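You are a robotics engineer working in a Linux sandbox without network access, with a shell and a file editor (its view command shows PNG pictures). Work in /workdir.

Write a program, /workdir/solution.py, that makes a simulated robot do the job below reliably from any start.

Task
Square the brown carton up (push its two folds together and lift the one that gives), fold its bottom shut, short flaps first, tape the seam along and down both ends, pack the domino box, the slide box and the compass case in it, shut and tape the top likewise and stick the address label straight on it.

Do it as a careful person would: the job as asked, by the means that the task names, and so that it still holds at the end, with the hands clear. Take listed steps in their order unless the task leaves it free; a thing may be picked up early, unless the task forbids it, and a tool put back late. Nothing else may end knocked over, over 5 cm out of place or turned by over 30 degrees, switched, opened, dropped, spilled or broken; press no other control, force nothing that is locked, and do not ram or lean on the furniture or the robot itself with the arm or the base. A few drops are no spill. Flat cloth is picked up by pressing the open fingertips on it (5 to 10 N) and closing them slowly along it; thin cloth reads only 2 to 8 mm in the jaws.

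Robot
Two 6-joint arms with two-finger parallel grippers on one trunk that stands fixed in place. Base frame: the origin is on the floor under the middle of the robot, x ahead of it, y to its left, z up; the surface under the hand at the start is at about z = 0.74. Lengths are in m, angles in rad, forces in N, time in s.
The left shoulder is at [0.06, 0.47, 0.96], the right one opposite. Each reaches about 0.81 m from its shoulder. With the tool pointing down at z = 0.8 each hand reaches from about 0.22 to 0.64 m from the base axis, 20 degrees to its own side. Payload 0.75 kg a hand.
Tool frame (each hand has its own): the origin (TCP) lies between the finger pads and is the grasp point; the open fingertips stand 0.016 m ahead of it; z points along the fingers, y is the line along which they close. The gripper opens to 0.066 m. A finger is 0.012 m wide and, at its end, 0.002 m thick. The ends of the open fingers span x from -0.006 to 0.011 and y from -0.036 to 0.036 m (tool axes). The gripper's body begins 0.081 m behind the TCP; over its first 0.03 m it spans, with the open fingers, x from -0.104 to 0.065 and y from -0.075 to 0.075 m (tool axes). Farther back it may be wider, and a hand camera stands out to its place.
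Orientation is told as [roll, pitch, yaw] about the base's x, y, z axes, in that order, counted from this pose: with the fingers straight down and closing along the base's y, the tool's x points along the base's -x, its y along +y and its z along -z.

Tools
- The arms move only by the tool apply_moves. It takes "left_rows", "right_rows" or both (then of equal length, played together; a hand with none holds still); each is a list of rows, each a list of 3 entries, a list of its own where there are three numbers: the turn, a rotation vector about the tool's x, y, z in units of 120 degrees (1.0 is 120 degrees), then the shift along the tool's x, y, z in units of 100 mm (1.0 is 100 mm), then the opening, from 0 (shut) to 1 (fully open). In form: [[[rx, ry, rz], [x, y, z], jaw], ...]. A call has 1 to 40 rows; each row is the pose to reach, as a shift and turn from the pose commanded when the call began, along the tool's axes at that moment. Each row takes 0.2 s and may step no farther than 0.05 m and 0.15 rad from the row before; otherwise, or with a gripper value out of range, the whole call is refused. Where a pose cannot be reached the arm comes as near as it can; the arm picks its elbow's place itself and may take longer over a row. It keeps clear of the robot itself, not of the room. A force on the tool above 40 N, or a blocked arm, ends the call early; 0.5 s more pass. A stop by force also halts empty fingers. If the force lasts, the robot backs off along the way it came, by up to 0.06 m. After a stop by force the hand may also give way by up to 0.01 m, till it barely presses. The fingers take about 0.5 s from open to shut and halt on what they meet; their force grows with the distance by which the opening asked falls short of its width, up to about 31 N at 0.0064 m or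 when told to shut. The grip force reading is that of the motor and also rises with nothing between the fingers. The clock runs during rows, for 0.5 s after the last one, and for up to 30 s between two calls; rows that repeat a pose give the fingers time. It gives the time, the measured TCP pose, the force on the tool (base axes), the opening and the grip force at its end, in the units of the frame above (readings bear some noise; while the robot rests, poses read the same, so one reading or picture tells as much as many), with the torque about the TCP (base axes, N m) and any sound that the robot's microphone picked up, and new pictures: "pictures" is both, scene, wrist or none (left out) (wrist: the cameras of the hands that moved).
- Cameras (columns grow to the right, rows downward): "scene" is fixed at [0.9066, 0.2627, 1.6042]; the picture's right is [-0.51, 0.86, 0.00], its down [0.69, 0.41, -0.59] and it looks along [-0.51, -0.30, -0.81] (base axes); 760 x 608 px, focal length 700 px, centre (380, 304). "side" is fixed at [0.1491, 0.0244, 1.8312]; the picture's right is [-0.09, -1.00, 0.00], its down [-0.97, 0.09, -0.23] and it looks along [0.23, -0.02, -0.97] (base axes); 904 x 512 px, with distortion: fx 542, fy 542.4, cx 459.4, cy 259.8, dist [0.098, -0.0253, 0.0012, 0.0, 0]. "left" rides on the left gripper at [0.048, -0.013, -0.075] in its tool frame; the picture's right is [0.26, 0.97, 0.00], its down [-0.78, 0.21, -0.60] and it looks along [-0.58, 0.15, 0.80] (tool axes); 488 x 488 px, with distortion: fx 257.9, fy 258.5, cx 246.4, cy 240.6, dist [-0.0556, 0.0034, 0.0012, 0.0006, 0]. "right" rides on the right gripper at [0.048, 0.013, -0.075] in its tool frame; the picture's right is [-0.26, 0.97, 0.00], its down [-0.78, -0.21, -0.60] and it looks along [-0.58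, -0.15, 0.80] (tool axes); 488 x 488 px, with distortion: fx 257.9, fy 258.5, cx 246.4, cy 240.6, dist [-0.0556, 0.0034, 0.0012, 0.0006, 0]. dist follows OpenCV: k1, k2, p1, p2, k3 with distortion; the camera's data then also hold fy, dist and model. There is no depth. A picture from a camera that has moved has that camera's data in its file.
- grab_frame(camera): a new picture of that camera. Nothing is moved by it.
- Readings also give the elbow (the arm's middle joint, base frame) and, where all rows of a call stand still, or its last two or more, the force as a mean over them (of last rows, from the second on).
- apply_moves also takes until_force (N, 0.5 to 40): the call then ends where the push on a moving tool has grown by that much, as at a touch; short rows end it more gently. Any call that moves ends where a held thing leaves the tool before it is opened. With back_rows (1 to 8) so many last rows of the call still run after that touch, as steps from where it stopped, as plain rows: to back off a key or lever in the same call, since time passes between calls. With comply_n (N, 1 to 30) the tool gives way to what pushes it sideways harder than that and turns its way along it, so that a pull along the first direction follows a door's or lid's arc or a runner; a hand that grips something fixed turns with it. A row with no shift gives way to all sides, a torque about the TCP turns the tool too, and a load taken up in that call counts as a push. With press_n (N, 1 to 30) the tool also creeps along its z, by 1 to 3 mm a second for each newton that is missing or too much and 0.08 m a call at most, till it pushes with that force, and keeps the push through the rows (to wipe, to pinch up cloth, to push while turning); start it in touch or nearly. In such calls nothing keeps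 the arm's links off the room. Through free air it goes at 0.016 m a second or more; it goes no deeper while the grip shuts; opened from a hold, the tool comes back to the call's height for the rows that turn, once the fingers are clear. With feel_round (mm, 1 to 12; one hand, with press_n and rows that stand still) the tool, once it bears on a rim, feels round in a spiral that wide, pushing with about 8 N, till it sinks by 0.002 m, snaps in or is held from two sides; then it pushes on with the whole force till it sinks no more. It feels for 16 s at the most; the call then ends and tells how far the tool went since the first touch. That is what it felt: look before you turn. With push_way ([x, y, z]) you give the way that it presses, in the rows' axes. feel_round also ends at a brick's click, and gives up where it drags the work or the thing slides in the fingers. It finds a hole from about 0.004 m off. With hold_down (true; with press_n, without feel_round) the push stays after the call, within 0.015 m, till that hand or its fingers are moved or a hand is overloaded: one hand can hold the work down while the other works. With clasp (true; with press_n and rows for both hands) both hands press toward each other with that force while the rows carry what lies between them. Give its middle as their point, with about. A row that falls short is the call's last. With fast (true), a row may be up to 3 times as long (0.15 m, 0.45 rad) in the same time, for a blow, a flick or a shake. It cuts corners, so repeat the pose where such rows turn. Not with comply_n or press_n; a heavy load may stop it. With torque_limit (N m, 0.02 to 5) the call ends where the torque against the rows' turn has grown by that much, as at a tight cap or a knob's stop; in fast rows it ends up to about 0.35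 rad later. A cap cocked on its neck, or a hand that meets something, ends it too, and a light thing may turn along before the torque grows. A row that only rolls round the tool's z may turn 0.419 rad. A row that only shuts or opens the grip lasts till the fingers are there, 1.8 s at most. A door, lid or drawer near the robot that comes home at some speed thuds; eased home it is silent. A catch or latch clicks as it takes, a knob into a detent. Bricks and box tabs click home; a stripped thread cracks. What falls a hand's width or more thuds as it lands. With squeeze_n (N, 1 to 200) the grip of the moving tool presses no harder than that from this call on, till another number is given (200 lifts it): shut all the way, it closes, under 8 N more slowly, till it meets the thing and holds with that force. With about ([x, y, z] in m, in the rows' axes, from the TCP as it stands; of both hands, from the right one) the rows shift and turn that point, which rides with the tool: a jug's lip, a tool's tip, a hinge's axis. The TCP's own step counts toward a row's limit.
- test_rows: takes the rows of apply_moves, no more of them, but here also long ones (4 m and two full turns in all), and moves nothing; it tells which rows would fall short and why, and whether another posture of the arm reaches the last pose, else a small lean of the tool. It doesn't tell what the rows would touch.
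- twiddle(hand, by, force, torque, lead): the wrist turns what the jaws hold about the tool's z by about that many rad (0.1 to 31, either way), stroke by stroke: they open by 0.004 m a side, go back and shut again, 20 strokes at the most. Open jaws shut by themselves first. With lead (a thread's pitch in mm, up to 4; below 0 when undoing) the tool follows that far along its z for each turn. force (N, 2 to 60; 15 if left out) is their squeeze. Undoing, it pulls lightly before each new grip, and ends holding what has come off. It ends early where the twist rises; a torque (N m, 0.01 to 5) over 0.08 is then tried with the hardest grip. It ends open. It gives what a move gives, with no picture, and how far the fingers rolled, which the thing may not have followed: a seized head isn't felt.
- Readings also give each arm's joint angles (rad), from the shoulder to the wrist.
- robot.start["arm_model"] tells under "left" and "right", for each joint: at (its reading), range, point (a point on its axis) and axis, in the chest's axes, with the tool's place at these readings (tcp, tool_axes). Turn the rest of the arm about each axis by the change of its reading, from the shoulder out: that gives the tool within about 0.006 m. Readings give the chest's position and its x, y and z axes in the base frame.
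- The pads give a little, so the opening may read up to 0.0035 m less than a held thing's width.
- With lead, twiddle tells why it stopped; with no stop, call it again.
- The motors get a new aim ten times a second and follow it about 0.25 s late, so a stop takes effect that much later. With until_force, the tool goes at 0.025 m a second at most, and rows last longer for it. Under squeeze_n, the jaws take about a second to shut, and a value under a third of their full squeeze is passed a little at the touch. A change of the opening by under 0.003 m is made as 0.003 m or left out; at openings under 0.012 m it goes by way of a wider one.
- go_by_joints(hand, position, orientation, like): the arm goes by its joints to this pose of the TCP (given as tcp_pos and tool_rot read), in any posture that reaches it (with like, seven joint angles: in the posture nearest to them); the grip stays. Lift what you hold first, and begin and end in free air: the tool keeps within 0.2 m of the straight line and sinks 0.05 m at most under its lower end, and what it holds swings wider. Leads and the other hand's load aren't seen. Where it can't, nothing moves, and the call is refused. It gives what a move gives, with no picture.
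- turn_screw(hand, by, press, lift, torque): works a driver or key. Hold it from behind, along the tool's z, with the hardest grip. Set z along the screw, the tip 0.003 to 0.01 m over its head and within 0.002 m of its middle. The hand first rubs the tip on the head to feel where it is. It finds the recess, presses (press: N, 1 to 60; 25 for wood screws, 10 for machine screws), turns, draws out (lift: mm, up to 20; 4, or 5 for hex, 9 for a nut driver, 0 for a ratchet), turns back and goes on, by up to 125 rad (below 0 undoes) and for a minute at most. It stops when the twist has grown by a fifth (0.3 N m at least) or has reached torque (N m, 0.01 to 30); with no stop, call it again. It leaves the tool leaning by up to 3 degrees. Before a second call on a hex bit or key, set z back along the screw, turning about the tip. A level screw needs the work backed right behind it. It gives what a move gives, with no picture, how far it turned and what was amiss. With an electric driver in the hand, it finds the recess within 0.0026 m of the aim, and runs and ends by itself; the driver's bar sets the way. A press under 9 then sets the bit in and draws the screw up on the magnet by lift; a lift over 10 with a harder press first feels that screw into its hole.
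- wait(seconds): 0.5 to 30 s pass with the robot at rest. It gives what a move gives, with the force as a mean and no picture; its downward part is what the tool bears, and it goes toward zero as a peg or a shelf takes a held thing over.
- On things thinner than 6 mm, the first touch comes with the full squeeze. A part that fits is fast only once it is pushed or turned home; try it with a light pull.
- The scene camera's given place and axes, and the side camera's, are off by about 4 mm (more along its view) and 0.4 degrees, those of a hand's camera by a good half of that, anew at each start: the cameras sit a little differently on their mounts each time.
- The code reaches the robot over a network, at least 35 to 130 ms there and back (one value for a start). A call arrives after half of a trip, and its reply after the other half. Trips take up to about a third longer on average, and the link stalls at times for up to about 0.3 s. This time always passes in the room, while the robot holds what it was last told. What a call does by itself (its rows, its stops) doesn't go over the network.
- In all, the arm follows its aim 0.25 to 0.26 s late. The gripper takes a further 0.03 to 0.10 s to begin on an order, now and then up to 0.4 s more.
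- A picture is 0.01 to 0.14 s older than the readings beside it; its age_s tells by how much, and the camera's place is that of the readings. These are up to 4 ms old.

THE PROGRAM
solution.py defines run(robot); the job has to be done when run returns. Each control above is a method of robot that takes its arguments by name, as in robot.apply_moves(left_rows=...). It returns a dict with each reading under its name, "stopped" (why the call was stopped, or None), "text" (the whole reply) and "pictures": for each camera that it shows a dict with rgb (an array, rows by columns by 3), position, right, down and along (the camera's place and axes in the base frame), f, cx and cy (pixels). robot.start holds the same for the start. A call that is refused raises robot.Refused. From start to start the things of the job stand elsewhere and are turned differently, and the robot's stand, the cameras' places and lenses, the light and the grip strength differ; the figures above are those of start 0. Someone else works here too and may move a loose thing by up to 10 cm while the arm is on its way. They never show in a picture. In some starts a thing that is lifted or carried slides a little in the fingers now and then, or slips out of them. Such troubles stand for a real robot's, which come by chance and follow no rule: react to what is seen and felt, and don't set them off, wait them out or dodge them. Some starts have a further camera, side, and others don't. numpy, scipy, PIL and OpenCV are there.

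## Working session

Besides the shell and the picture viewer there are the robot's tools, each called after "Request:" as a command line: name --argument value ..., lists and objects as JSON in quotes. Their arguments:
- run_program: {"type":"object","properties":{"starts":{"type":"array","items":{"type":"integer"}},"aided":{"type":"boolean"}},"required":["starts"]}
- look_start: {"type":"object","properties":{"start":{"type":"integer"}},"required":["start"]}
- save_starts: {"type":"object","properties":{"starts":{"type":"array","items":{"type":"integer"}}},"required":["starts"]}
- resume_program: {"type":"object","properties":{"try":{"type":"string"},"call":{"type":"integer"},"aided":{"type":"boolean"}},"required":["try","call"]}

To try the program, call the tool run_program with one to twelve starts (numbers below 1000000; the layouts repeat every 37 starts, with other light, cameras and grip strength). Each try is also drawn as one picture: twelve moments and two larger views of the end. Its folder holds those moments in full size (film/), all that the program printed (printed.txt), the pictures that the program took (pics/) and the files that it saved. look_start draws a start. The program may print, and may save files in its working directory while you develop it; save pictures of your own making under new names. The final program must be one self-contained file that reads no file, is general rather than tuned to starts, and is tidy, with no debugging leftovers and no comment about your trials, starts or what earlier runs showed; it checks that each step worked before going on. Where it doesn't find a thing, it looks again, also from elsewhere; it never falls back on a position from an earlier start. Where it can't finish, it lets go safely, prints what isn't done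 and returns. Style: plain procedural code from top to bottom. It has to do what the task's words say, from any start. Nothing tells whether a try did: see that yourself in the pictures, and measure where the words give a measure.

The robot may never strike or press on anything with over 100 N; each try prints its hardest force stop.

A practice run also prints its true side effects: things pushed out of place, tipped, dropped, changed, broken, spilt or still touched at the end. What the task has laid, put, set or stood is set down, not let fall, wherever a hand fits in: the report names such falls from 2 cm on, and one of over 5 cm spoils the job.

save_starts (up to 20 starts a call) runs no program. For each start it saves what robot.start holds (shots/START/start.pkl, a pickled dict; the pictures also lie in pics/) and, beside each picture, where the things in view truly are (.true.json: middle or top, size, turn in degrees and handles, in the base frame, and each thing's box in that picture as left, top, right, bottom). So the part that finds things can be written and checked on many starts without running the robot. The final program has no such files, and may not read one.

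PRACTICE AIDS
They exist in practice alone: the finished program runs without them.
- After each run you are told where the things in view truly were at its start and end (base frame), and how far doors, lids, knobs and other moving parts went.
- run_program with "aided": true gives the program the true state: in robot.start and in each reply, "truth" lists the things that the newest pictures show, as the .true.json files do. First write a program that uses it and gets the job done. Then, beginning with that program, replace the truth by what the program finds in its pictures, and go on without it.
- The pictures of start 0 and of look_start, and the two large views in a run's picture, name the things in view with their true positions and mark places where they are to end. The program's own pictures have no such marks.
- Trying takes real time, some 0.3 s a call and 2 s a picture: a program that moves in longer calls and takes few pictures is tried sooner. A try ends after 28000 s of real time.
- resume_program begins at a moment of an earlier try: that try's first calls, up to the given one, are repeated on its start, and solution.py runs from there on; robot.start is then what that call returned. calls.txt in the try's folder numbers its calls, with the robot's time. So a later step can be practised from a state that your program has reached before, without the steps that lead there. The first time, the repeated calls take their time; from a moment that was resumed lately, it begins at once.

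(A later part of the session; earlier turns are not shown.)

```bash
cd /workdir/dev && cat h1.py; cat sim.py dry.py
```

```text
def flap_face(k, angle, corner=None):
    shape = S['shape'].copy()
    T = S['carton']
    if corner is not None:
        shape[0] = corner
    wall = plates(T, shape)[k % 4]
    end = 1 if k < 8 else -1
    return wall @ pose([0, end * PLATES[k % 4, 1], 0], rot(Z, 90 - 90 * end) @ rot(X, -angle))
def touch(face, spot, R, opening=0.0):
    n = face[:3, 2]
    return tip(apply(face, [*spot, CARD / 2]) + n * (0.0055 * abs(n @ R[:, 0]) + (0.002 + opening / 2) * abs(n @ R[:, 1])), R)
def but(*ks):
    poses, halves = S['things']['carton']
    others = [i for i in range(12) if i not in ks]
    S['things']['rest'] = (poses[others], halves[others])
    blocks = obstacles(['carton']); del S['things']['rest']
    return blocks
def fold_short(angles, radius=0.045, lean=35):
    first = 4 if S['carton'][2, 2] > 0 else 8
    ks = sorted((first + 1, first + 3), key=lambda k: -flap_face(k, 0)[1, 3])
    P = {}
    for hand, k in zip(HANDS, ks):
        faces = [flap_face(k, a, np.pi / 2) for a in angles]
        out = flap_face(k, 0, np.pi / 2)
        options = []
        for roll in (1, -1):
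            R = frame(out[:3, :3] @ rot(X, lean) @ -Y, roll * out[:3, 0])
            path = [touch(f, (0, radius), R, 0.066) for f in faces]
            options.append((*rate(hand, path, but(k, k % 4), 1), path))
        log(hand, [o[0] for o in options])
        P[hand] = max(options, key=lambda o: o[0])
    return P
def pinch_wall(hand, wall, end, alongs, depth=0.084):
    P = plates(S['carton'], S['shape'])[wall]; options = []
    for hold in [(end, roll, along) for roll in (1, -1) for along in alongs]:
        path = [hold_wall(P, *hold, d) for d in (-0.015, 0.04, depth)]
        options.append((*rate(hand, path, obstacles(['carton']), 0.5, other_arm(hand)), path))
    m, q, path = max(options, key=lambda o: o[0]); log('pinch', m)
    travel(hand, q[0], 0.5, 0.012); move(**{hand: path[1:]}, step=0.012); settle(**{hand: path[2]}); grip(**{hand: 0})
    return path
def square_face(k, angle, held):
    T, sh = S['carton'], S['shape'].copy()
    W = plates(T, sh)[held]; sh[0] = np.pi / 2
    note_carton(W @ inv(plates(np.eye(4), sh)[held]), sh)
def leanings(leans=(10, 25, 40, 55), step=30):
    return [rot(Z, a) @ rot(Y, l) @ rot(Z, r - a) @ DOWN for a in range(0, 360, step) for l in leans for r in range(0, 360, step)]
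def plan_fold(hand, k, angles, spot, jaw=0, n=3):
    blocks, other = but(k, k % 4), other_arm(hand)
    faces = [flap_face(k, a) for a in angles]
    out = []
    for R in leanings():
        if R[:, 2] @ faces[1][:3, 2] > 0.1: continue
        path = [touch(f, spot, R, 0.066 * jaw) for f in faces]
        path.insert(0, shifted(path[0], 0.03 * Z))
        mark, q = rate(hand, path, blocks, jaw, other)
        if q is not None: out.append((mark + 0.1 * -(R[:, 2] @ faces[1][:3, 2]), q, path))
    out = sorted(out, key=lambda o: -o[0])[:n]
    for m, q, p in out: log(hand, round(m, 2), p[0][:3, 2], p[0][:3, 1], np.degrees(q[0]).round())
    return out[0]
def deck():
    """Frame on the middle of the carton's upper opening: x away from the robot, y to the left, z up."""
    T = S['carton']; y = T[:3, 0] * np.sign(T[1, 0])
    return pose(T[:3, 3] + (HEIGHT / 2 + CARD / 2) * Z, frame(Z, y))
def flap_of(way):
    P = plates(S['carton'], S['shape'])
    return (4 if S['carton'][2, 2] > 0 else 8) + int(np.argmax(P[:4, :3, 2] @ way))
def set_flap(k, angle):
    sh = S['shape'].copy(); sh[k - 3] = np.radians(angle); note_carton(S['carton'], sh)
def straddle(psi, lean=55, radius=0.042, y=0.062, jaw=1.0, alpha=None):
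    """left hand, deck frame"""
    a = np.radians(psi); span = 0.066 * jaw
    outer = np.array([BREADTH / 2 + CARD / 2 - radius * np.sin(a) + 0.006 * np.cos(a), 0, radius * np.cos(a) + 0.005 * np.sin(a) - 0.002])
    L = np.radians(lean); z = np.array([0, -np.sin(L), -np.cos(L)]); up = np.array([0, -np.cos(L), np.sin(L)])
    al = np.arcsin(outer[2] / 0.066 / np.sin(L)) if alpha is None else np.radians(alpha)
    yy = X * np.cos(al) + up * np.sin(al)
    outer[1] = y + 0.066 * yy[1]
    return outer - span / 2 * yy, z, yy
def own_side(hand):
    return deck() @ pose(R=rot(Z, 90 + 90 * SIGN[hand]))
def fork(hand, roll, psi, rho, lean=50, y=0.07, back=0.0):
    R = frame(rot(X, -lean) @ -Z, roll * X)
    return own_side(hand) @ pose([BREADTH / 2 + CARD / 2, 0, -CARD / 2], rot(Y, -psi)) @ tip(np.array([0, y, rho]) - back * R[:, 2], R)
def plan_fork(hand):
    options = []
    for roll in (1, -1):
        path = [fork(hand, roll, 0, 0.055), fork(hand, roll, 0, -0.003)] + [fork(hand, roll, p, r, l) for p, r, l in ((15, -0.003, 50), (30, 0.005, 52), (45, 0.02, 60), (60, 0.04, 72))]
        path += [fork(hand, roll, 55, 0.045, 72, back=0.06)]
        options.append((*rate(hand, path, obstacles(['carton']), 0.5), path))
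    log([o[0] for o in options])
    return max(options, key=lambda o: o[0])[1:]
def sweep(hand, roll, psi, y=0.02, rho=0.056, lean=48):
    """closed fingertips on the outside of the hand's own long flap"""
    a = np.radians(psi); R = rot(Z, -np.interp(psi, [0, 50], [15, 0])) @ frame(rot(X, -lean) @ -Z, roll * X)
    p = [BREADTH / 2 + CARD / 2 - rho * np.sin(a) + 0.005 * np.cos(a), y, rho * np.cos(a) + 0.006 * np.sin(a) - CARD / 2]
    return own_side(hand) @ tip(p, R)
def best(hand, paths, blocks, jaw, other=None):
    options = [(*rate(hand, p, blocks, jaw, other), p) for p in paths]
    log(hand, [round(float(o[0]), 2) for o in options])
    return max(options, key=lambda o: o[0])[1:]
ROLLER=np.array([0.141,-0.05,0])
def gun_at(p,t,lean):
    a=np.radians(lean); x=-Z*np.cos(a)-t*np.sin(a); z=np.cross(x,-t*np.cos(a)+Z*np.sin(a)); R=np.column_stack([x,np.cross(z,x),z]); return pose(p-R@ROLLER,R)
def gunlog(G):
    t=LINK.get('truth',{}).get('blue tape gun')
    if t:
        off=np.array([-0.004,0.0015,0]); T=tool('right')@inv(G)
        log('     gun: centre',np.round(apply(inv(T),t['centre']+off)*1000),'handle',np.round(apply(inv(T),t['handles'][0]+off)*1000),'roller(kin)',np.round(apply(inv(deck())@T,ROLLER)*1000))
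    for n,t in LINK.get('truth',{}).items():
        if 'tape' in n and 'gun' not in n: log('    ',t)
G33=inv(pose([0,0,-0.038],rot(Y,33.7)))@pose([-0.058,-0.017,-0.008],DOWN)
def hold_flaps(y, z=0.0, lean=40, roll=1):
    return deck() @ tip([0, y, z + 0.003], frame(rot(X, -lean) @ -Z, roll * X))
def felt(hand):
    """force at S['point'] that explains the joints' lag"""
    q = joints(hand); c = nearest(hand, S['cmd'][hand], q, NOMINAL)
    lag = c + sag(hand, q) - q - lead(hand, q, np.zeros(3))
    J = np.column_stack([lead(hand, q, e) - lead(hand, q, np.zeros(3)) for e in np.eye(3)])
    w = 1 / np.array([0.004, 0.013, 0.008, 0.004, 0.004, 0.01])
    return np.linalg.lstsq(J * w[:, None], lag * w, rcond=None)[0]
def true_roller(G):
    t = LINK.get('truth', {}).get('blue tape gun')
    if not t: return
    off = np.array([-0.004, 0.0015, 0]); T = tool('right') @ inv(G)
    c, h = apply(inv(T), t['centre'] + off), apply(inv(T), t['handles'][0] + off)
    v = c - h; yaw = np.arctan2(v[1], v[0]) - np.arctan2(0.017, 0.093); pit = np.arctan2(-v[2], np.hypot(v[0], v[1]))
    Tt = T @ pose(c, turn([0, 0, yaw]) @ turn([0, pit, 0]))
    log('     roller kin', np.round(apply(inv(deck()) @ T, ROLLER) * 1000), 'true', np.round(apply(inv(deck()) @ Tt, ROLLER) * 1000), 'twist %.1f pitch %.1f lean %.0f' % (np.degrees(yaw), np.degrees(pit), np.degrees(np.arctan2(-Tt[:3, 0] @ S.get('t', deck()[:3, 1]), -Tt[2, 0]))), 'push', np.round(felt('right') @ deck()[:3, :3], 1))
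def on_corner(T, sx, sy, roll, lean, z=0.012, back=0.0):
    """open jaws round an upright edge of the carton; T has its z up"""
    out = unit([sx, sy, 0]); R = frame(-out * np.sin(np.radians(lean)) - Z * np.cos(np.radians(lean)), roll * np.cross(Z, out))
    return T @ tip(np.array([sx * (LENGTH / 2 + CARD), sy * (BREADTH / 2 + CARD), z]) + (back - 0.033 + 0.006 * np.cos(np.radians(lean))) * out, R)
def turn_carton(goal, push=6, lift=0.0):
    """goal: deck frame"""
    start = deck() @ pose([0, 0, -0.05], rot(Z, 90)); goal = goal @ pose([0, 0, -0.05], rot(Z, 90))
    way = [between(start, goal, t) for t in np.linspace(0, 1, int(gap(start, goal)[1] / 0.2) + 3)]
    P = {}
    for h in HANDS:
        c = (-SIGN[h], SIGN[h])
        q, P[h] = best(h, [[on_corner(start, *c, r, l, back=0.05)] + [on_corner(T, *c, r, l) for T in way] + [on_corner(goal, *c, r, l, back=0.05)] for r in (1, -1) for l in (40, 50, 60)], obstacles(['carton']), 1)
        travel(h, q[0], 1, 0.01)
    move(*(P[h][1] for h in HANDS), step=0.008)
    for k, T in enumerate(way):
        f = T[:3, :3] @ unit([LENGTH, -BREADTH, 0]) * push
        move(*(P[h][k + 1] for h in HANDS), forces={h: SIGN[h] * f for h in HANDS}, step=0.012, angle=0.06, rows=4)
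        if LINK.get('film'): peek()
    if lift:
        move(*(shifted(P[h][-2], lift * Z) for h in HANDS), step=0.005); peek(); call('wait', seconds=4); peek(); move(*(P[h][-2] for h in HANDS), step=0.005)
    move(forces={h: 0 * Z for h in HANDS}, rows=4)
    move(*(P[h][-1] for h in HANDS), step=0.012)
    note_carton(goal @ inv(start) @ S['carton'])
def true_grip():
    t = LINK['truth']['blue tape gun']; off = np.array([-0.004, 0.0015, 0]); T = tool('right')
    c, h = apply(inv(T), t['centre'] + off), apply(inv(T), t['handles'][0] + off)
    v = c - h; lam = np.arctan2(v[2], v[0]); x = np.array([np.cos(lam), 0, np.sin(lam)])
    G = inv(pose(c, np.column_stack([x, -Y, np.cross(x, -Y)])))
    log('     grip: lambda %.1f' % np.degrees(lam), 'tcp in gun', np.round(G[:3, 3] * 1000, 1), 'dy', round(v[1] * 1000, 1))
    return G
GUN_BALLS = np.array([[x, -0.017, 0, 0.018] for x in np.arange(-0.14, -0.03, 0.025)] + [[0.036 + 0.032 * np.cos(a), 0.0085 + 0.032 * np.sin(a), z, 0.024] for a in np.arange(0, 6.2, 0.785) for z in (-0.008, 0.008)] + [[x, y, z, 0.017] for x, y in ((0.10, -0.03), (0.125, -0.025), (0.137, -0.046)) for z in (-0.014, 0.014)])
def load_gun(G):
    S['G'] = G; S['load']['right'] = np.c_[apply(inv(G), GUN_BALLS[:, :3]), GUN_BALLS[:, 3]]
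    S['point']['right'] = apply(inv(G), ROLLER); S['weight']['right'] = (apply(inv(G), [0.02, 0, 0]), 3.4)
def apart(ql, qr):
    a, b = loaded_balls('left', ql), loaded_balls('right', qr)
    return np.min(cdist(a[0], b[0]) - a[1][:, None] - b[1])
def side_press(s, z=0.0, lean=50, roll=1, x=0.06):
    return deck() @ tip([x, s, z + 0.003], frame(rot(Y, lean) @ -Z, roll * Y))
def eye_on(hand, eyes, target, skip=()):
    blocks, other = obstacles(skip), other_arm(hand)
    for eye in np.reshape(eyes, (-1, 3)):
        opts = [rate(hand, [camera_on(hand, eye, np.array(target) + d, u)], blocks, 1, other) for d in (0 * Z, -0.07 * Z) for u in (Z, -Z, X, -X, Y, -Y, unit(X + Y), unit(X - Y), unit(-X + Y), unit(-X - Y))]
        m, q = max(opts, key=lambda o: o[0]); log('eye', m)
        if m > 0.05: travel(hand, q[0], 1); return look(hand)
def flip_way(start, goal, sense, top=0.98, mid=None):
    """start, goal: frames on the clasp's middle, y along the diagonal toward the left hand, z up. Gives (frame, roll, lean share)"""
    mid = planar(*(mid if mid is not None else (start[:2, 3] + goal[:2, 3]) / 2), 0, top)
    way = [(start, 0, 0), (shifted(start, 0.03 * Z), 0, 0), (between(shifted(start, (top - start[2, 3]) * Z), mid, 0.4), 0, 0.6)]
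    way += [(mid, sense * a, 1) for a in range(0, 181, 15)]
    return way + [(between(shifted(goal, (top - goal[2, 3]) * Z), mid, 0.4), sense * 180, 0.6), (shifted(goal, 0.03 * Z), sense * 180, 0), (goal, sense * 180, 0)]
HALF = np.array([LENGTH / 2 + CARD, BREADTH / 2 + CARD])
def clasp_pose(hand, F, roll_by, lean, roll, back=0.0):
    """hand on the corner at -+y of the frame"""
    s = -SIGN[hand]; out = rot(Y, roll_by) @ rot(Z, -(45 - np.degrees(np.arctan2(HALF[1], HALF[0])))) @ (s * Y)
    up = rot(Y, roll_by) @ Z; flip = np.sign(up[2]) if abs(up[2]) > 0.9 else 0
    R = frame(-out * np.sin(np.radians(lean)) - flip * up * np.cos(np.radians(lean)), roll * np.cross(up, out))
    return F @ tip(s * Y * np.linalg.norm(HALF) + (back - 0.033 + 0.006 * np.cos(np.radians(lean))) * out, R)
G0 = pose([-0.058, -0.017, -0.008], DOWN @ rot(Z, 180))
def gun_arc(gun):
    return [shifted(gun @ G0, 0.2 * np.sin(a) * Z + 0.2 * (1 - np.cos(a)) * gun[:3, 0]) for a in np.radians([0, 15, 30, 45, 58])]
def put_gun(gun):
    arc = gun_arc(gun); top = shifted(arc[-1], 0.04 * Z)
    q, path = best('right', [[top] + arc[::-1]], FURN(), 0.3)
    travel('right', q[0], None, 0.015); look('scene')
    move(right=arc[:1:-1], step=0.012); look('scene'); S['weight'].pop('right'); S['point'].pop('right'); S['load'].pop('right')
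    move(right=arc[1::-1], step=0.008); settle(right=arc[0]); peek('gun')
    grip(right=0.7); move(right=shifted(arc[0], 0.1 * Z), step=0.02); peek('gun')
    S['things']['gun'] = ([gun], [np.array([0.155, 0.063, 0.03])])
def FURN():
    return np.array([pose([0, 0, -5])]), np.array([[0.1, 0.1, 0.1]])
def flip_carton(goal_xy, lean=50, push=6):
    d0 = np.arctan2(HALF[1], HALF[0]); start = deck() @ pose([0, 0, -0.078], turn(-d0 * Z)); goal = planar(*goal_xy, d0, TABLE + 0.078 + 0.0035)
    way = flip_way(start, goal, 1); P = {}
    for h in HANDS:
        q, P[h] = best(h, [[clasp_pose(h, start, 0, lean, r, 0.04)] + [clasp_pose(h, F, a, lean + (90 - lean) * k, r) for F, a, k in way] + [clasp_pose(h, goal, 180, lean, r, 0.04)] for r in (1, -1)], obstacles(['carton']), 1)
        travel(h, q[0], 1, 0.01)
    move(*(P[h][1] for h in HANDS), step=0.008)
    for k, (F, a, _) in enumerate(way):
        if 3 < k < 15 and k % 3: continue
        ks = slice(k - 1, k + 2) if 3 < k <= 15 else slice(k + 1, k + 2)
        move(*(P[h][ks] for h in HANDS), forces={h: SIGN[h] * push * F[:3, 1] for h in HANDS}, step=0.012, angle=0.08, rows=2 if 3 < k <= 15 else 4)
        if LINK.get('film'): peek(cam='scene')
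    move(forces={h: 0 * Z for h in HANDS}, rows=4)
    move(*(P[h][-1] for h in HANDS), step=0.012)
    note_carton(goal @ pose(R=rot(Y, 180)) @ inv(start) @ S['carton'])
"""dry run: a kinematic stand-in for the robot"""
exec(open('/workdir/dev/off.py').read())
class Fake:
    def __init__(s, start):
        s.start=start; s.t=0; s.q={h:np.delete(start[h+'_joint angles'],2) for h in HANDS}; s.cmd={h:read_pose(h,start) for h in HANDS}; s.jaw={h:1 for h in HANDS}
    def reply(s):
        r={'time_s':s.t,'stopped':None,'text':'','pictures':s.start['pictures']}
        for h in HANDS:
            q=s.q[h]+sag(h,s.q[h]); T=fk(h,q,NOMINAL)
            r.update({h+'_joint angles':np.insert(q,2,0),h+'_tcp_pos':T[:3,3],h+'_tool_rot':Rotation.from_matrix(T[:3,:3]@DOWN).as_euler('xyz'),h+'_width':0.066*s.jaw[h],h+'_wrist_force':np.zeros(3),h+'_mean force':np.zeros(3),h+'_gripper_force':0,h+'_ft_torque':np.zeros(3)})
        return r
    def go_by_joints(s,hand,position,orientation,like):
        T=pose(position,Rotation.from_euler('xyz',orientation).as_matrix()@DOWN); s.cmd[hand]=T; s.q[hand]=nearest(hand,T,np.delete(like,2),NOMINAL); s.t+=0.7; return s.reply()
    def apply_moves(s,**k):
        for h in HANDS:
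            if h+'_rows' in k:
                B=P=s.cmd[h]
                for r,p,j in k[h+'_rows']:
                    T=B@pose(np.array(p)/10,turn(np.array(r)*np.radians(120))); d,a=gap(P,T); P=T
                    assert d<=0.05 and a<=0.15,(d,a)
                    q=nearest(h,T,s.q[h],NOMINAL)
                    if q is None: print('unreachable row',h)
                    else: s.q[h]=q
                    s.jaw[h]=j
                s.cmd[h]=P; n=len(k[h+'_rows'])
        s.t+=0.2*n+0.5; return s.reply()
    def wait(s,seconds): s.t+=seconds; return s.reply()
    def grab_frame(s,camera): return {'pictures':s.start['pictures']}
def fake(st): return Fake(pickle.load(open(f'/workdir/shots/{st}/start.pkl','rb')))
def fake_at(run,name):
    S.update(pickle.load(open(glob.glob(f'/workdir/runs/{run}*/mark_{name}.pkl')[0],'rb')))
    st=pickle.load(open('/workdir/shots/0/start.pkl','rb')); st.update(S['last']); r=Fake(st); r.cmd=dict(S['cmd']); r.jaw=dict(S['jaw']); LINK.update(robot=r,last=st); return r

def fit_carton(views, doubt, reach=0.12): note_carton(S['carton']); return 1
"""dry.py EXP RUN MARK"""
import sys
exec(open('/workdir/dev/sim.py').read())
exec(compile(open('/workdir/dev/h1.py').read(),'h1.py','exec'))
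exec(compile(open('/workdir/dev/'+sys.argv[1]).read(),sys.argv[1],'exec'))
VERBOSE=len(sys.argv)>4
r=fake_at(sys.argv[2],sys.argv[3])
for h in HANDS: S['force'].setdefault(h,np.zeros(3))
try: experiment(r); print('dry ok, t=%.0f'%r.t)
except Exception: print(traceback.format_exc()[-500:])
```

```bash
cd /workdir/dev && for f in x2 x4 x11 x12 x17 x21 x23 x24 x29 x30; do echo "#### $f"; cat $f.py; done; cat off.py
```

```text
#### x2
def experiment(robot):
    F=planar(*S['flat']); del S['things']['unknown']; u=F[:3,0]
    half=(LENGTH+BREADTH)/2
    def P(side,x,z,deg,y=0.033):
        R=frame(-Z*np.cos(np.radians(deg))-side*u*np.sin(np.radians(deg)),-u)
        return pose(apply(F,[x,0,z])-R@[0.002,-y,0.016],R)
    Lp=lambda x,z,d: P(-1,x,z,d,0.002)
    Rp=lambda x,z,d: P(1,x,z,d)
    def tips(): log('    tips',[np.round(apply(inv(F)@tool(h),[0.002,y,0.016])*1000,1) for h,y in zip(HANDS,(-0.002,-0.033))])
    reach('left',Lp(-half-0.008,0.1,24),0); reach('right',Rp(half+0.008,0.1,9),1)
    move(Lp(-half-0.008,0.02,24),Rp(half+0.008,0.025,9),step=0.02)
    move(Lp(-half-0.008,0.003,24),Rp(half+0.008,0.007,9),step=0.006); settle(0.0007,left=Lp(-half-0.008,0.003,24),right=Rp(half+0.008,0.007,9))
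    for f,z in ((3,0),(14,0),(14,0.012)):
        move(Lp(-half,0.003,24),Rp(half,0.007+z,9),step=0.004,rows=5,forces={'left':f*u,'right':-f*u}); tips(); peek()
    def arc(t):
        s=0.1*np.clip((t-20)/50,0,1); a=np.radians(t); x=-half+s
        return Lp(x-0.0035*np.sin(a),0.003,max(24,t-48)),Rp(x+LENGTH+0.15*np.cos(a)+0.0035*np.sin(a),0.002+0.15*np.sin(a)-0.008*min(1,t/60),9+9*min(1,t/60))
    for a,b,f in ((7,15,8),(15,40,3),(40,65,2),(65,90,1)):
        w=[arc(t) for t in np.linspace(a,b,5)[1:]]
        move([x[0] for x in w],[x[1] for x in w],step=0.008,forces={'left':f*u,'right':-f*u}); tips(); peek()
    look('left','right','scene'); move(jaws={'left':0}); mark('up')
    move(right=shifted(aimed('right'),0.06*u+0.01*Z),step=0.006,forces={'left':0*u,'right':0*u}); peek()
    call('wait',seconds=10); peek()
#### x4
def experiment(robot):
    F=planar(*S['flat']); u=F[:3,0]; half=(LENGTH+BREADTH)/2
    T0=aimed('right')
    def at(t):
        a=np.radians([90,t]); return shifted(T0,0.15*(np.diff(np.cos(a))*u+np.diff(np.sin(a))*Z))
    last=90
    for t,f in ((110,12),(131,5),(110,3),(92,0)):
        move(right=[at(x) for x in np.linspace(last,t,5)[1:]],step=0.008,forces={'right':-f*Z-1*u}); last=t; peek(cam='right' if t>120 else 'side')
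    look('right')
    move(right=shifted(aimed('right'),0.015*u+0.03*Z),step=0.01,forces={'right':0*Z}); peek(); call('wait',seconds=15); peek(); park('right'); peek(); look('scene'); move(jaws={'left':1}); mark('square')
#### x11
def experiment(robot):
    LINK['quiet'] = True
    shift_carton(planar(0.35, -0.02, np.radians(90)), 1)
    find_carton(); move(jaws={'left': 1}); mark('stood')
    angles = [-30, -10, 0, 10, 20, 40, 60, 75, 90, 105, 120]
    P = fold_short(angles)
    for h in HANDS: travel(h, P[h][1][0], 1, 0.012)
    LINK['quiet'] = False
    for a, b in ((1, 4), (4, 6), (6, 9), (9, 11)):
        move(*(P[h][2][a:b] for h in HANDS), step=0.006); peek()
    look('scene', 'left')
    move(*(P[h][2][9::-1] for h in HANDS), step=0.012); peek()
    call('wait', seconds=10); peek(); look('scene'); move(jaws={'left': 1}); mark('short')
#### x12
def experiment(robot):
    LINK['quiet'] = True
    P = plates(S['carton'], S['shape'])
    near = min((0, 2), key=lambda k: P[k][0, 3]); right = min((1, 3), key=lambda k: P[k][1, 3])
    park('right')
    pinch_wall('left', near, 1, [0.05 * np.sign(P[near][1, 0])]); peek()
    square_face(0, 0, near)
    k = 4 + right; out = flap_face(k, 0); side = -np.sign(out[0, 0])
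    options = []
    angles = [-35, -20, -10, -5, 0, 5, 10, 20, 30]
    for roll in (1, -1):
        R = frame(out[:3, :3] @ rot(X, 40) @ -Y, roll * out[:3, 0])
        path = [touch(flap_face(k, a), (0.028 * side, 0.055), R, 0.066) for a in angles]
        options.append((*rate('right', path[:5], but(k, k % 4), 1, other_arm('right')), path))
    m, q, path = max(options, key=lambda o: o[0]); log(m)
    travel('right', q[0], 1, 0.012)
    LINK['quiet'] = False
    for T in path[2:]:
        move(right=T, step=0.005); peek()
    R = path[0][:3, :3]
    for a in (30, 50, 70, 90):
        move(right=touch(flap_face(k, a), (0, 0.045), R, 0.02), jaws={'right': 0.3}, step=0.005); peek()
    move(right=[touch(flap_face(k, a), (0, 0.045), R, 0.02) for a in (70, 45, 20, -10)], step=0.01); peek()
    call('wait', seconds=10); peek()
    move(right=[touch(flap_face(k, a), (0, 0.04), R, 0.02) for a in (20, 45, 70, 90, 110, 120)], step=0.006); peek()
    move(right=[touch(flap_face(k, a), (0, 0.04), R, 0.02) for a in (90, 70, 45, 20, -10)], step=0.01); peek()
    call('wait', seconds=10); peek(); move(jaws={'right': 0.3}); mark('one')
#### x17
def experiment(robot):
    LINK['quiet'] = True
    D = deck(); near = flap_of(-D[:3, 0]); far = flap_of(D[:3, 0]); A = flap_of(-D[:3, 1]); B = flap_of(D[:3, 1])
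    set_flap(A, 76)
    f = lambda roll, psi, rho=-0.002, **k: fork('right', roll, psi, rho, 40, 0.078, **k)
    qr, pr = best('right', [[f(r, 0, 0.06), f(r, 0), f(r, 18), f(r, 36), f(r, 54), f(r, 20), f(r, 20, back=0.1)] for r in (1, -1)], obstacles(['carton']), 0.5)
    move(right=shifted(aimed('right'), 0.05 * Z - 0.05 * Y)); grip(left=0.5); move(left=shifted(aimed('left'), 0.1 * Z)); park('left')
    travel('right', qr[0], 0.4, 0.008); move(right=pr[1], step=0.01); peek(); grip(right=0); peek()
    out = flap_face(B, 0); side = np.sign(out[:3, 0] @ D[:3, 0])
    q, path = best('left', [[touch(flap_face(B, a), (0.02 * side, 0.05), frame(out[:3, :3] @ rot(X, 48) @ -Y, roll * out[:3, 0])) for a in (-25, 0, 20, 45, 70, 90, 108)] for roll in (1, -1)], but(B, B % 4), 0, other_arm('left'))
    travel('left', q[0], 0, 0.012)
    move(left=path[1:], step=0.006); peek()
    LINK['quiet'] = False
    move(right=pr[2:5], step=0.006, angle=0.05); peek()
    set_flap(A, 90); set_flap(B, 90); set_flap(near, 50)
    move(left=shifted(aimed('left'), 0.06 * Z + 0.06 * Y), step=0.012); peek()
    q, path = best('left', [[sweep('left', r, a) for a in (-22, 0, 20, 40, 60, 75, 90)] for r in (1, -1)], but(far, far % 4), 0, other_arm('left'))
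    travel('left', q[0], 0, 0.008)
    move(left=path[1:4], step=0.006); peek()
    move(left=path[4:], step=0.006); move(forces={'left': -10 * Z}, rows=3); peek(); set_flap(far, 90)
    move(right=pr[5], step=0.006, angle=0.05); grip(right=0.35); peek(); move(right=pr[6], step=0.01); peek(); set_flap(near, 25)
    q, path = best('right', [[sweep('right', r, a) for a in (0, 20, 40, 60, 75, 90)] for r in (1, -1)], but(near, near % 4), 0, other_arm('right'))
    travel('right', q[0], 0, 0.008)
    move(right=path[1:], step=0.006); move(forces={'right': -10 * Z}, rows=3); peek(); set_flap(near, 90); look('scene')
    move(jaws={'left': 0}); mark('shut')
    call('wait', seconds=30)
    move(*(shifted(aimed(h), 0.07 * Z - 0.03 * SIGN[h] * Y) for h in HANDS), forces={h: 0 * Z for h in HANDS}, step=0.01); peek()
    move(jaws={'left': 0}); mark('loose')
#### x21
def experiment(robot):
    LINK['quiet'] = True
    note_carton(planar(0.351, 0.007, np.radians(-92.3), 0.8635), np.radians([90, 53, 88, 53, 88, 0, 0, 0, 0]))
    S['things'].pop('unknown', None)
    gun=planar(0.450,-0.3025,np.radians(10),0.769); S['things']['gun'] = ([gun], [np.array([0.155, 0.063, 0.03])])
    park('right'); LINK['film'] = 1
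    turn_carton(planar(0.375, -0.035, np.radians(157 - 90), deck()[2, 3]), lift=0.02)
    peek(); find_carton(); move(jaws={'left': 1}); mark('turned')
#### x23
def experiment(robot):
    LINK['quiet'] = True
    q, path = best('left', [[hold_flaps(0.07, z, roll=r) for z in (0.065, 0.03, 0)] for r in (1, -1)], obstacles(['carton']), 1)
    park('right'); travel('left', q[0], 1, 0.008); move(left=path[1:], step=0.008); move(forces={'left': -14 * Z}, rows=3); peek()
    set_flap(4, 90); set_flap(6, 90)
    gun=planar(0.450,-0.3025,np.radians(10),0.769); G=pose([-0.058,-0.017,-0.008],DOWN@rot(Z,180))
    q, path = best('right', [[shifted(gun@G,0.09*Z), gun@G, shifted(gun@G,0.25*Z)]], obstacles(['gun']), 0.8); log(np.degrees(q))
    travel('right', q[0], 0.8); move(right=gun@G,step=0.015); settle(right=gun@G); grip(right=0,rest=6); look('right', 'scene')
    S['point']['right']=apply(inv(G),ROLLER); S['weight']['right']=(apply(inv(G),[0.02,0,0]),3.4)
    move(right=[shifted(gun@G,0.2*np.sin(a)*Z+0.2*(1-np.cos(a))*gun[:3,0]) for a in np.radians([15,30,45,55])],step=0.012); move(right=shifted(aimed("right"),0.1*Z)); look('scene', 'side', 'right')
    if 'truth' in LINK: G = true_grip()
    else: G = pose([-0.058,-0.017,-0.005],rot(Y,-50)@DOWN@rot(Z,180))
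    S['G'] = G; del S['things']['gun']
    S['point']['right']=apply(inv(G),ROLLER); S['weight']['right']=(apply(inv(G),[0.02,0,0]),3.4)
    D = deck(); t = D[:3, 1]
    def at(s, z, L): return gun_at(apply(D, [0, s, z]), t, L) @ G
    q, path = best('right', [[at(-0.15, 0.02, 12), at(-0.15, -0.05, 0), at(-0.11, 0, 10), at(-0.1, 0, 40), at(0, 0, 45), at(0.12, 0, 55), at(0.12, -0.05, 55)]], obstacles(['carton']), 0.3); log(np.degrees(q).round())
    swing({'right': q[0]}, speed=0.6); look('side', 'scene')
    if 'truth' in LINK: true_grip()
    move(jaws={'right': 0}); mark('gun')
#### x24
def experiment(robot):
    LINK['quiet'] = True
    G = pose([-0.0606,-0.017,-0.013], rot(Y,-46.2)@DOWN@rot(Z,180)); load_gun(G)
    D = deck(); t = D[:3, 1]
    def at(s, z, L): return gun_at(apply(D, [0, s, z]), t, L) @ G
    def see(*c): look('scene', *c); true_roller(G)
    move(left=shifted(aimed('left'), 0.07 * Z), forces={'left': 0 * Z}, step=0.01); set_flap(4, 55); set_flap(6, 55)
    q, path = best('left', [[hold_flaps(0.08, z, 55, -1) for z in (0.065, 0.03, 0)]], obstacles(['carton']), 1)
    travel('left', q[0], 1, 0.008); move(left=path[1:], step=0.008); move(forces={'left': -14 * Z}, rows=3); peek(); set_flap(4, 90); set_flap(6, 90)
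    move(right=at(-0.15, -0.05, 0), step=0.012); see('left')
    move(jaws={'right': 0}); mark('ready')
    move(right=at(-0.10, -0.05, 0), step=0.006); see()
    move(right=at(-0.10, -0.02, 0), step=0.005); see()
    move(right=at(-0.10, 0.002, 5), step=0.005); see('left')
    move(right=at(-0.10, 0.0, 20), step=0.005, angle=0.05); see('left')
    move(right=at(-0.09, -0.002, 40), step=0.005, angle=0.05); see('left')
    move(right=at(-0.06, -0.008, 42), step=0.005); see('left')
    move(right=at(-0.0, -0.008, 45), step=0.006); see('left', 'side')
    move(jaws={'right': 0}); mark('half')
#### x29
def experiment(robot):
    LINK['quiet'] = 2
    G = S['G']; D = deck(); t = D[:3, 1]
    def at(s, z, L, tw=6, x=0): return gun_at(apply(D, [x, s, z]), t, L) @ pose(G[:3, 3], rot(Z, -tw) @ G[:3, :3])
    def see(*c): look('scene', *c); true_roller(G); log('         ', heard())
    def side(x, s, az, z=0): return D @ tip([x, s, z + 0.003], rot(Z, az) @ frame(rot(Y, 52) @ -Z, Y))
    F = 6.5; e = 0.114; r = 0.0125 - 0.002
    move(left=hold_flaps(0.01, 0, 55, -1), forces={'left': -8 * Z}, step=0.012); move(forces={'left': -20 * Z}, rows=3)
    move(right=at(-e - r, -0.05, 2), step=0.006); move(forces={'right': F * t}, rows=5); see()
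    move(right=at(-e - r, 0.002, 4), step=0.005); see()
    for s, z, L, fs, fz in ((-0.124, 0.004, 35, 6, 0), (-0.12, 0.018, 37, 5.5, 0), (-0.09, r, 38, 2, -7)):
        move(right=at(s, z, L), forces={'right': fs * t + fz * Z}, step=0.004, angle=0.05); see()
    move(left=hold_flaps(0.08, 0, 55, -1), right=at(-0.03, r, 42), forces={'left': -10 * Z}, step=0.008); see('left')
    if tool('right')[0, 3] > 0.36: return
    move(left=shifted(aimed('left'), 0.025 * Z), forces={'left': 0 * Z}, rows=4)
    way = [S['aim']['left']]
    for T in (side(0.045, 0.09, 75, 0.025), side(0.058, 0.07, 30, 0.025), side(0.058, 0.03, 0, 0.025)): way.append(nearest('left', T, way[-1]))
    swing({'left': way[1:]}, {'left': 0}); move(left=side(0.058, 0.03, 0), step=0.008)
    move(forces={'left': -20 * Z}, rows=4); see('left')
    move(jaws={'right': 0}); mark('half')
    move(right=at(0.105, r, 50), step=0.006); see()
    move(right=at(0.120, r - 0.002, 50), forces={'right': -5 * Z}, step=0.003); see()
    move(right=at(0.135, 0.010, 55, 0), forces={'right': 0 * Z}, step=0.004, rows=4); see()
    move(right=at(0.135, -0.012, 63, 0, 0.004), step=0.005, angle=0.05); see()
    move(right=at(e + r, -0.012, 63, 0, 0.004), step=0.004); see(); move(right=at(e + r, -0.014, 60, -5.5, 0.006), forces={'right': -F * t}, rows=6); see()
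    move(right=at(e + r, -0.05, 60, -5.5, 0.006), step=0.005); see('left')
    move(jaws={'right': 0}); mark('down')
    for L in (50, 44, 38): move(right=at(e + r + (60 - L) * 0.0002, -0.05, L, -5.5, 0.006), forces={'right': -4 * t}, step=0.004, angle=0.04); see()
    move(right=at(0.15, -0.05, 36, -5.5), forces={'right': 0 * Z}, step=0.005); see()
    move(right=at(0.14, 0.05, 45, -5.5), step=0.008); move(right=at(0.05, 0.09, 45, -5.5)); see('side'); show('carton')
    move(jaws={'right': 0}); mark('cut')
    move(left=shifted(aimed('left'), 0.04 * Z), forces={'left': 0 * Z}, rows=4)
    eye_on('left', apply(D, [0.2, -0.17, 0.08]), apply(D, [0, -0.114, -0.03]))
    eye_on('left', apply(D, [[0.12, 0.22, 0.1], [0.15, 0.2, 0.08]]), apply(D, [0, 0.114, -0.03]))
#### x30
def experiment(robot):
    LINK['quiet'] = 2
    move(left=shifted(aimed('left'), 0.04 * Z), forces={'left': 0 * Z}, rows=4); park('left')
    put_gun(planar(0.450,-0.3025,np.radians(10),0.769))
    move(jaws={'right': 1}); mark('taped')
    LINK['film'] = 1
    flip_carton((0.36, 0.0)); log(S['carton'])
    find_carton(); move(jaws={'right': 1}); mark('flipped')
"""offline loader of the solution parts"""
import glob, os, pickle, json, sys
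os.chdir('/workdir/dev')
for _f in sorted(glob.glob('/workdir/dev/p[0-9]*.py')) + ['/workdir/dev/dev_rt.py']:
    exec(compile(open(_f).read(), _f, 'exec'))
def log(*a, **k):
    if VERBOSE: print(*a, **k)
VERBOSE = True
def keep(*a): pass
def mark(*a): pass
def things(s):
    T = {}
    for c in ['scene', 'side', 'left', 'right']:
        f = f'/workdir/shots/{s}/pics/000_{c}.true.json'
        if os.path.exists(f):
            for t in json.load(open(f))['things']: T[t['name']] = t
    return T
def start_views(s):
    st = pickle.load(open(f'/workdir/shots/{s}/start.pkl', 'rb')); LINK['last'] = st
    S['cal'] = {n: np.zeros(18 if n in HANDS else 6) for n in st['pictures']}
    S['gain'] = {}
    return {n: view(n, p) for n, p in st['pictures'].items()}
def starts(): return sorted(int(x) for x in os.listdir('/workdir/shots'))
def grid(ims, cols, out='/workdir/tmp/a.png', w=None):
    if w: ims = [cv2.resize(i, (w, int(i.shape[0] * w / i.shape[1])), interpolation=cv2.INTER_AREA if w < i.shape[1] else cv2.INTER_CUBIC) for i in ims]
    ims = [np.clip(i,0,255) for i in ims]
    ims = [i if i.ndim == 3 else np.dstack([i] * 3) for i in ims]
    W = max(i.shape[1] for i in ims); rows = []
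    for k in range(0, len(ims), cols):
        r = ims[k:k + cols]; H = max(i.shape[0] for i in r)
        r = [cv2.copyMakeBorder(i.astype(np.uint8), 0, H - i.shape[0], 0, W - i.shape[1], 0) for i in r] + [np.zeros((H, W, 3), np.uint8)] * (cols - len(r))
        rows.append(np.hstack(r))
    cv2.imwrite(out, np.vstack(rows)[:, :, ::-1])
def draw(v, poses, outline=None, window=3):
    im = np.clip(v['rgb'],0,255).astype(np.uint8)
    body, local, outward, along, colour = (outline or carton_outline)(poses, v, window)
    P = np.einsum('nij,nj->ni', poses[body, :3, :3], local) + poses[body, :3, 3]
    O, A = (np.einsum('nij,nj->ni', poses[body, :3, :3], a) for a in (outward, along))
    if len(P):
        px, n, found, shown = find_edges(v, P, O, A, colour, window); uv = project(v, P)
        good = found & (np.linalg.norm(px - uv, axis=1) < 1.5)
        for p, g in zip(uv, good): cv2.circle(im, tuple(np.round(p * 8).astype(int).tolist()), 10, (0, 255, 0) if g else (255, 0, 255), -1, cv2.LINE_AA, 3)
    return im
```

```bash
cd /workdir && ls runs | tail -3; ls runs/055*/ ; ls runs/055*/pics | tail -5; cat shots/9/pics/000_side.true.json | head -c 5000
```

```text
053_start9
054_start9
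055_start9
calls.txt
film
film.png
keep_402_fit.pkl
log.txt
mark_flipped.pkl
mark_taped.pkl
pics
printed.txt
raw.pkl
solution.py
460_scene.png
461_left.json
461_left.png
462_right.json
462_right.png
{"time_s": 0.0, "things": [{"name": "brown carton", "centre": [0.45, 0.067, 0.742], "size": [0.22, 0.096, 0.004], "yaw": -90.0, "tilt": 0, "foot_top_z": [0.74, 0.743]}, {"name": "domino box", "centre": [0.402, 0.382, 0.758], "size": [0.125, 0.052, 0.036], "yaw": 126.0, "tilt": 0, "foot_top_z": [0.74, 0.776], "box": [260, 207, 331, 267]}, {"name": "brown carton inside", "top": [0.408, 0.067, 0.818], "size": [0.208, 0.138], "yaw": -90.0}, {"name": "slide box", "centre": [0.284, 0.271, 0.758], "size": [0.1, 0.055, 0.036], "yaw": -89.0, "tilt": 0, "foot_top_z": [0.74, 0.776], "box": [325, 278, 379, 310]}, {"name": "compass case", "centre": [0.492, -0.448, 0.755], "size": [0.07, 0.056, 0.03], "yaw": -164.0, "tilt": 0, "foot_top_z": [0.74, 0.77], "box": [683, 158, 729, 202]}, {"name": "address label", "centre": [0.526, 0.308, 0.815], "size": [0.062, 0.095, 0.0], "yaw": -90.0, "tilt": 0, "foot_top_z": [0.814, 0.816], "box": [311, 144, 344, 192]}, {"name": "brown carton back bottom flap", "centre": [0.364, -0.082, 0.751], "handles": [[0.334, -0.118, 0.751]], "moves": "turns", "axis": [0.0, -1.0, 0.0], "pivot": [0.402, -0.082, 0.751], "now": 0.0, "shut_open": [90.0, 0.0], "box": [474, 231, 583, 270]}, {"name": "label feeder", "centre": [0.561, 0.307, 0.777], "size": [0.12, 0.118, 0.075], "yaw": -90.0, "tilt": 0, "foot_top_z": [0.74, 0.815], "box": [296, 121, 364, 187]}, {"name": "brown carton back wall", "centre": [0.45, -0.082, 0.751], "moves": "turns", "axis": [-1.0, 0.0, 0.0], "pivot": [0.45, -0.192, 0.749], "now": 178.0, "shut_open": [90.0, 0.0], "box": [470, 183, 553, 233]}, {"name":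 "brown carton front bottom flap", "centre": [0.364, 0.067, 0.742], "handles": [[0.334, 0.103, 0.742]], "moves": "turns", "axis": [0.0, 1.0, 0.0], "pivot": [0.402, 0.067, 0.742], "now": 0.0, "shut_open": [90.0, 0.0], "box": [402, 233, 508, 273]}, {"name": "brown carton back top flap", "centre": [0.536, -0.082, 0.751], "handles": [[0.566, -0.082, 0.751]], "moves": "turns", "axis": [0.0, 1.0, 0.0], "pivot": [0.498, -0.082, 0.751], "now": 0.0, "shut_open": [90.0, 0.0], "box": [471, 148, 576, 187]}, {"name": "brown carton left bottom flap", "centre": [0.368, 0.103, 0.748], "handles": [[0.338, 0.079, 0.749]], "moves": "turns", "axis": [0.0, -1.0, 0.03], "pivot": [0.406, 0.103, 0.748], "now": 0.0, "shut_open": [90.0, 0.0], "box": [401, 230, 472, 270]}, {"name": "blue tape gun", "centre": [0.454, -0.304, 0.769], "size": [0.307, 0.125, 0.058], "yaw": 10.0, "tilt": 0, "foot_top_z": [0.74, 0.798], "handles": [[0.365, -0.337, 0.769]], "box": [597, 117, 663, 231]}, {"name": "brown carton left wall", "centre": [0.45, 0.103, 0.748], "moves": "turns", "axis": [-1.0, 0.0, 0.0], "pivot": [0.45, 0.028, 0.749], "now": 2.0, "shut_open": [90.0, 0.0], "box": [397, 188, 473, 234]}, {"name": "brown carton front top flap", "centre": [0.536, 0.067, 0.742], "handles": [[0.566, 0.067, 0.742]], "moves": "turns", "axis": [0.0, -1.0, 0.0], "pivot": [0.498, 0.067, 0.742], "now": 0.0, "shut_open": [90.0, 0.0], "box": [399, 153, 472, 188]}, {"name": "brown carton left top flap", "centre": [0.532, 0.103, 0.748], "handles": [[0.562, 0.103, 0.748]], "moves": "turns", "axis": [0.0, 1.0, -0.03], "pivot": [0.494, 0.103, 0.748], "now": 0.0, "shut_open": [90.0, 0.0], "box": [399, 153, 469, 191]}]}
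```

```bash
cd /workdir && python3 dev/mont.py 2 760 '' runs/055*/pics/460_scene.png runs/055*/pics/459_side.png 2>&1 | tail -2; cat dev/mont.py; cat runs/055*/calls.txt | tail -3; cat runs/055*/printed.txt | tail; ls start0 start0/*
```

```text
        ^^^^^^^^
AttributeError: 'NoneType' object has no attribute 'shape'
import sys, cv2, numpy as np, os
def mont(files, out, cols=3, w=620, crop=None):
    ims=[]
    for f in files:
        im=cv2.imread(f)
        if crop: im=im[crop[1]:crop[3],crop[0]:crop[2]]
        s=w/im.shape[1]
        im=cv2.resize(im,None,fx=s,fy=s,interpolation=cv2.INTER_CUBIC if s>1 else cv2.INTER_AREA)[:, :w]
        if im.shape[1]<w: im=cv2.copyMakeBorder(im,0,0,0,w-im.shape[1],0)
        cv2.putText(im,os.path.basename(f)[:-4],(5,18),0,0.6,(0,255,0),2); ims.append(im)
    rows=[]
    for i in range(0,len(ims),cols):
        r=ims[i:i+cols]; H=max(x.shape[0] for x in r)
        r=[cv2.copyMakeBorder(x,0,H-x.shape[0],0,0,0) for x in r]+[np.zeros((H,w,3),np.uint8)]*(cols-len(r))
        rows.append(np.hstack(r))
    cv2.imwrite(out,np.vstack(rows),[cv2.IMWRITE_JPEG_QUALITY,90])
if __name__=='__main__':
    a=sys.argv[1:]; crop=None
    if a[2].startswith('c='): crop=list(map(int,a.pop(2)[2:].split(',')))
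    mont(a[2:],'/workdir/tmp/v.jpg',int(a[0]),int(a[1]),crop)
401 829.9 s grab_frame
402 829.9 s grab_frame
403 831.1 s apply_moves
start0:
pics

start0/pics:
000_left.json
000_left.png
000_right.json
000_right.png
000_scene.json
000_scene.png
000_side.json
000_side.png
```

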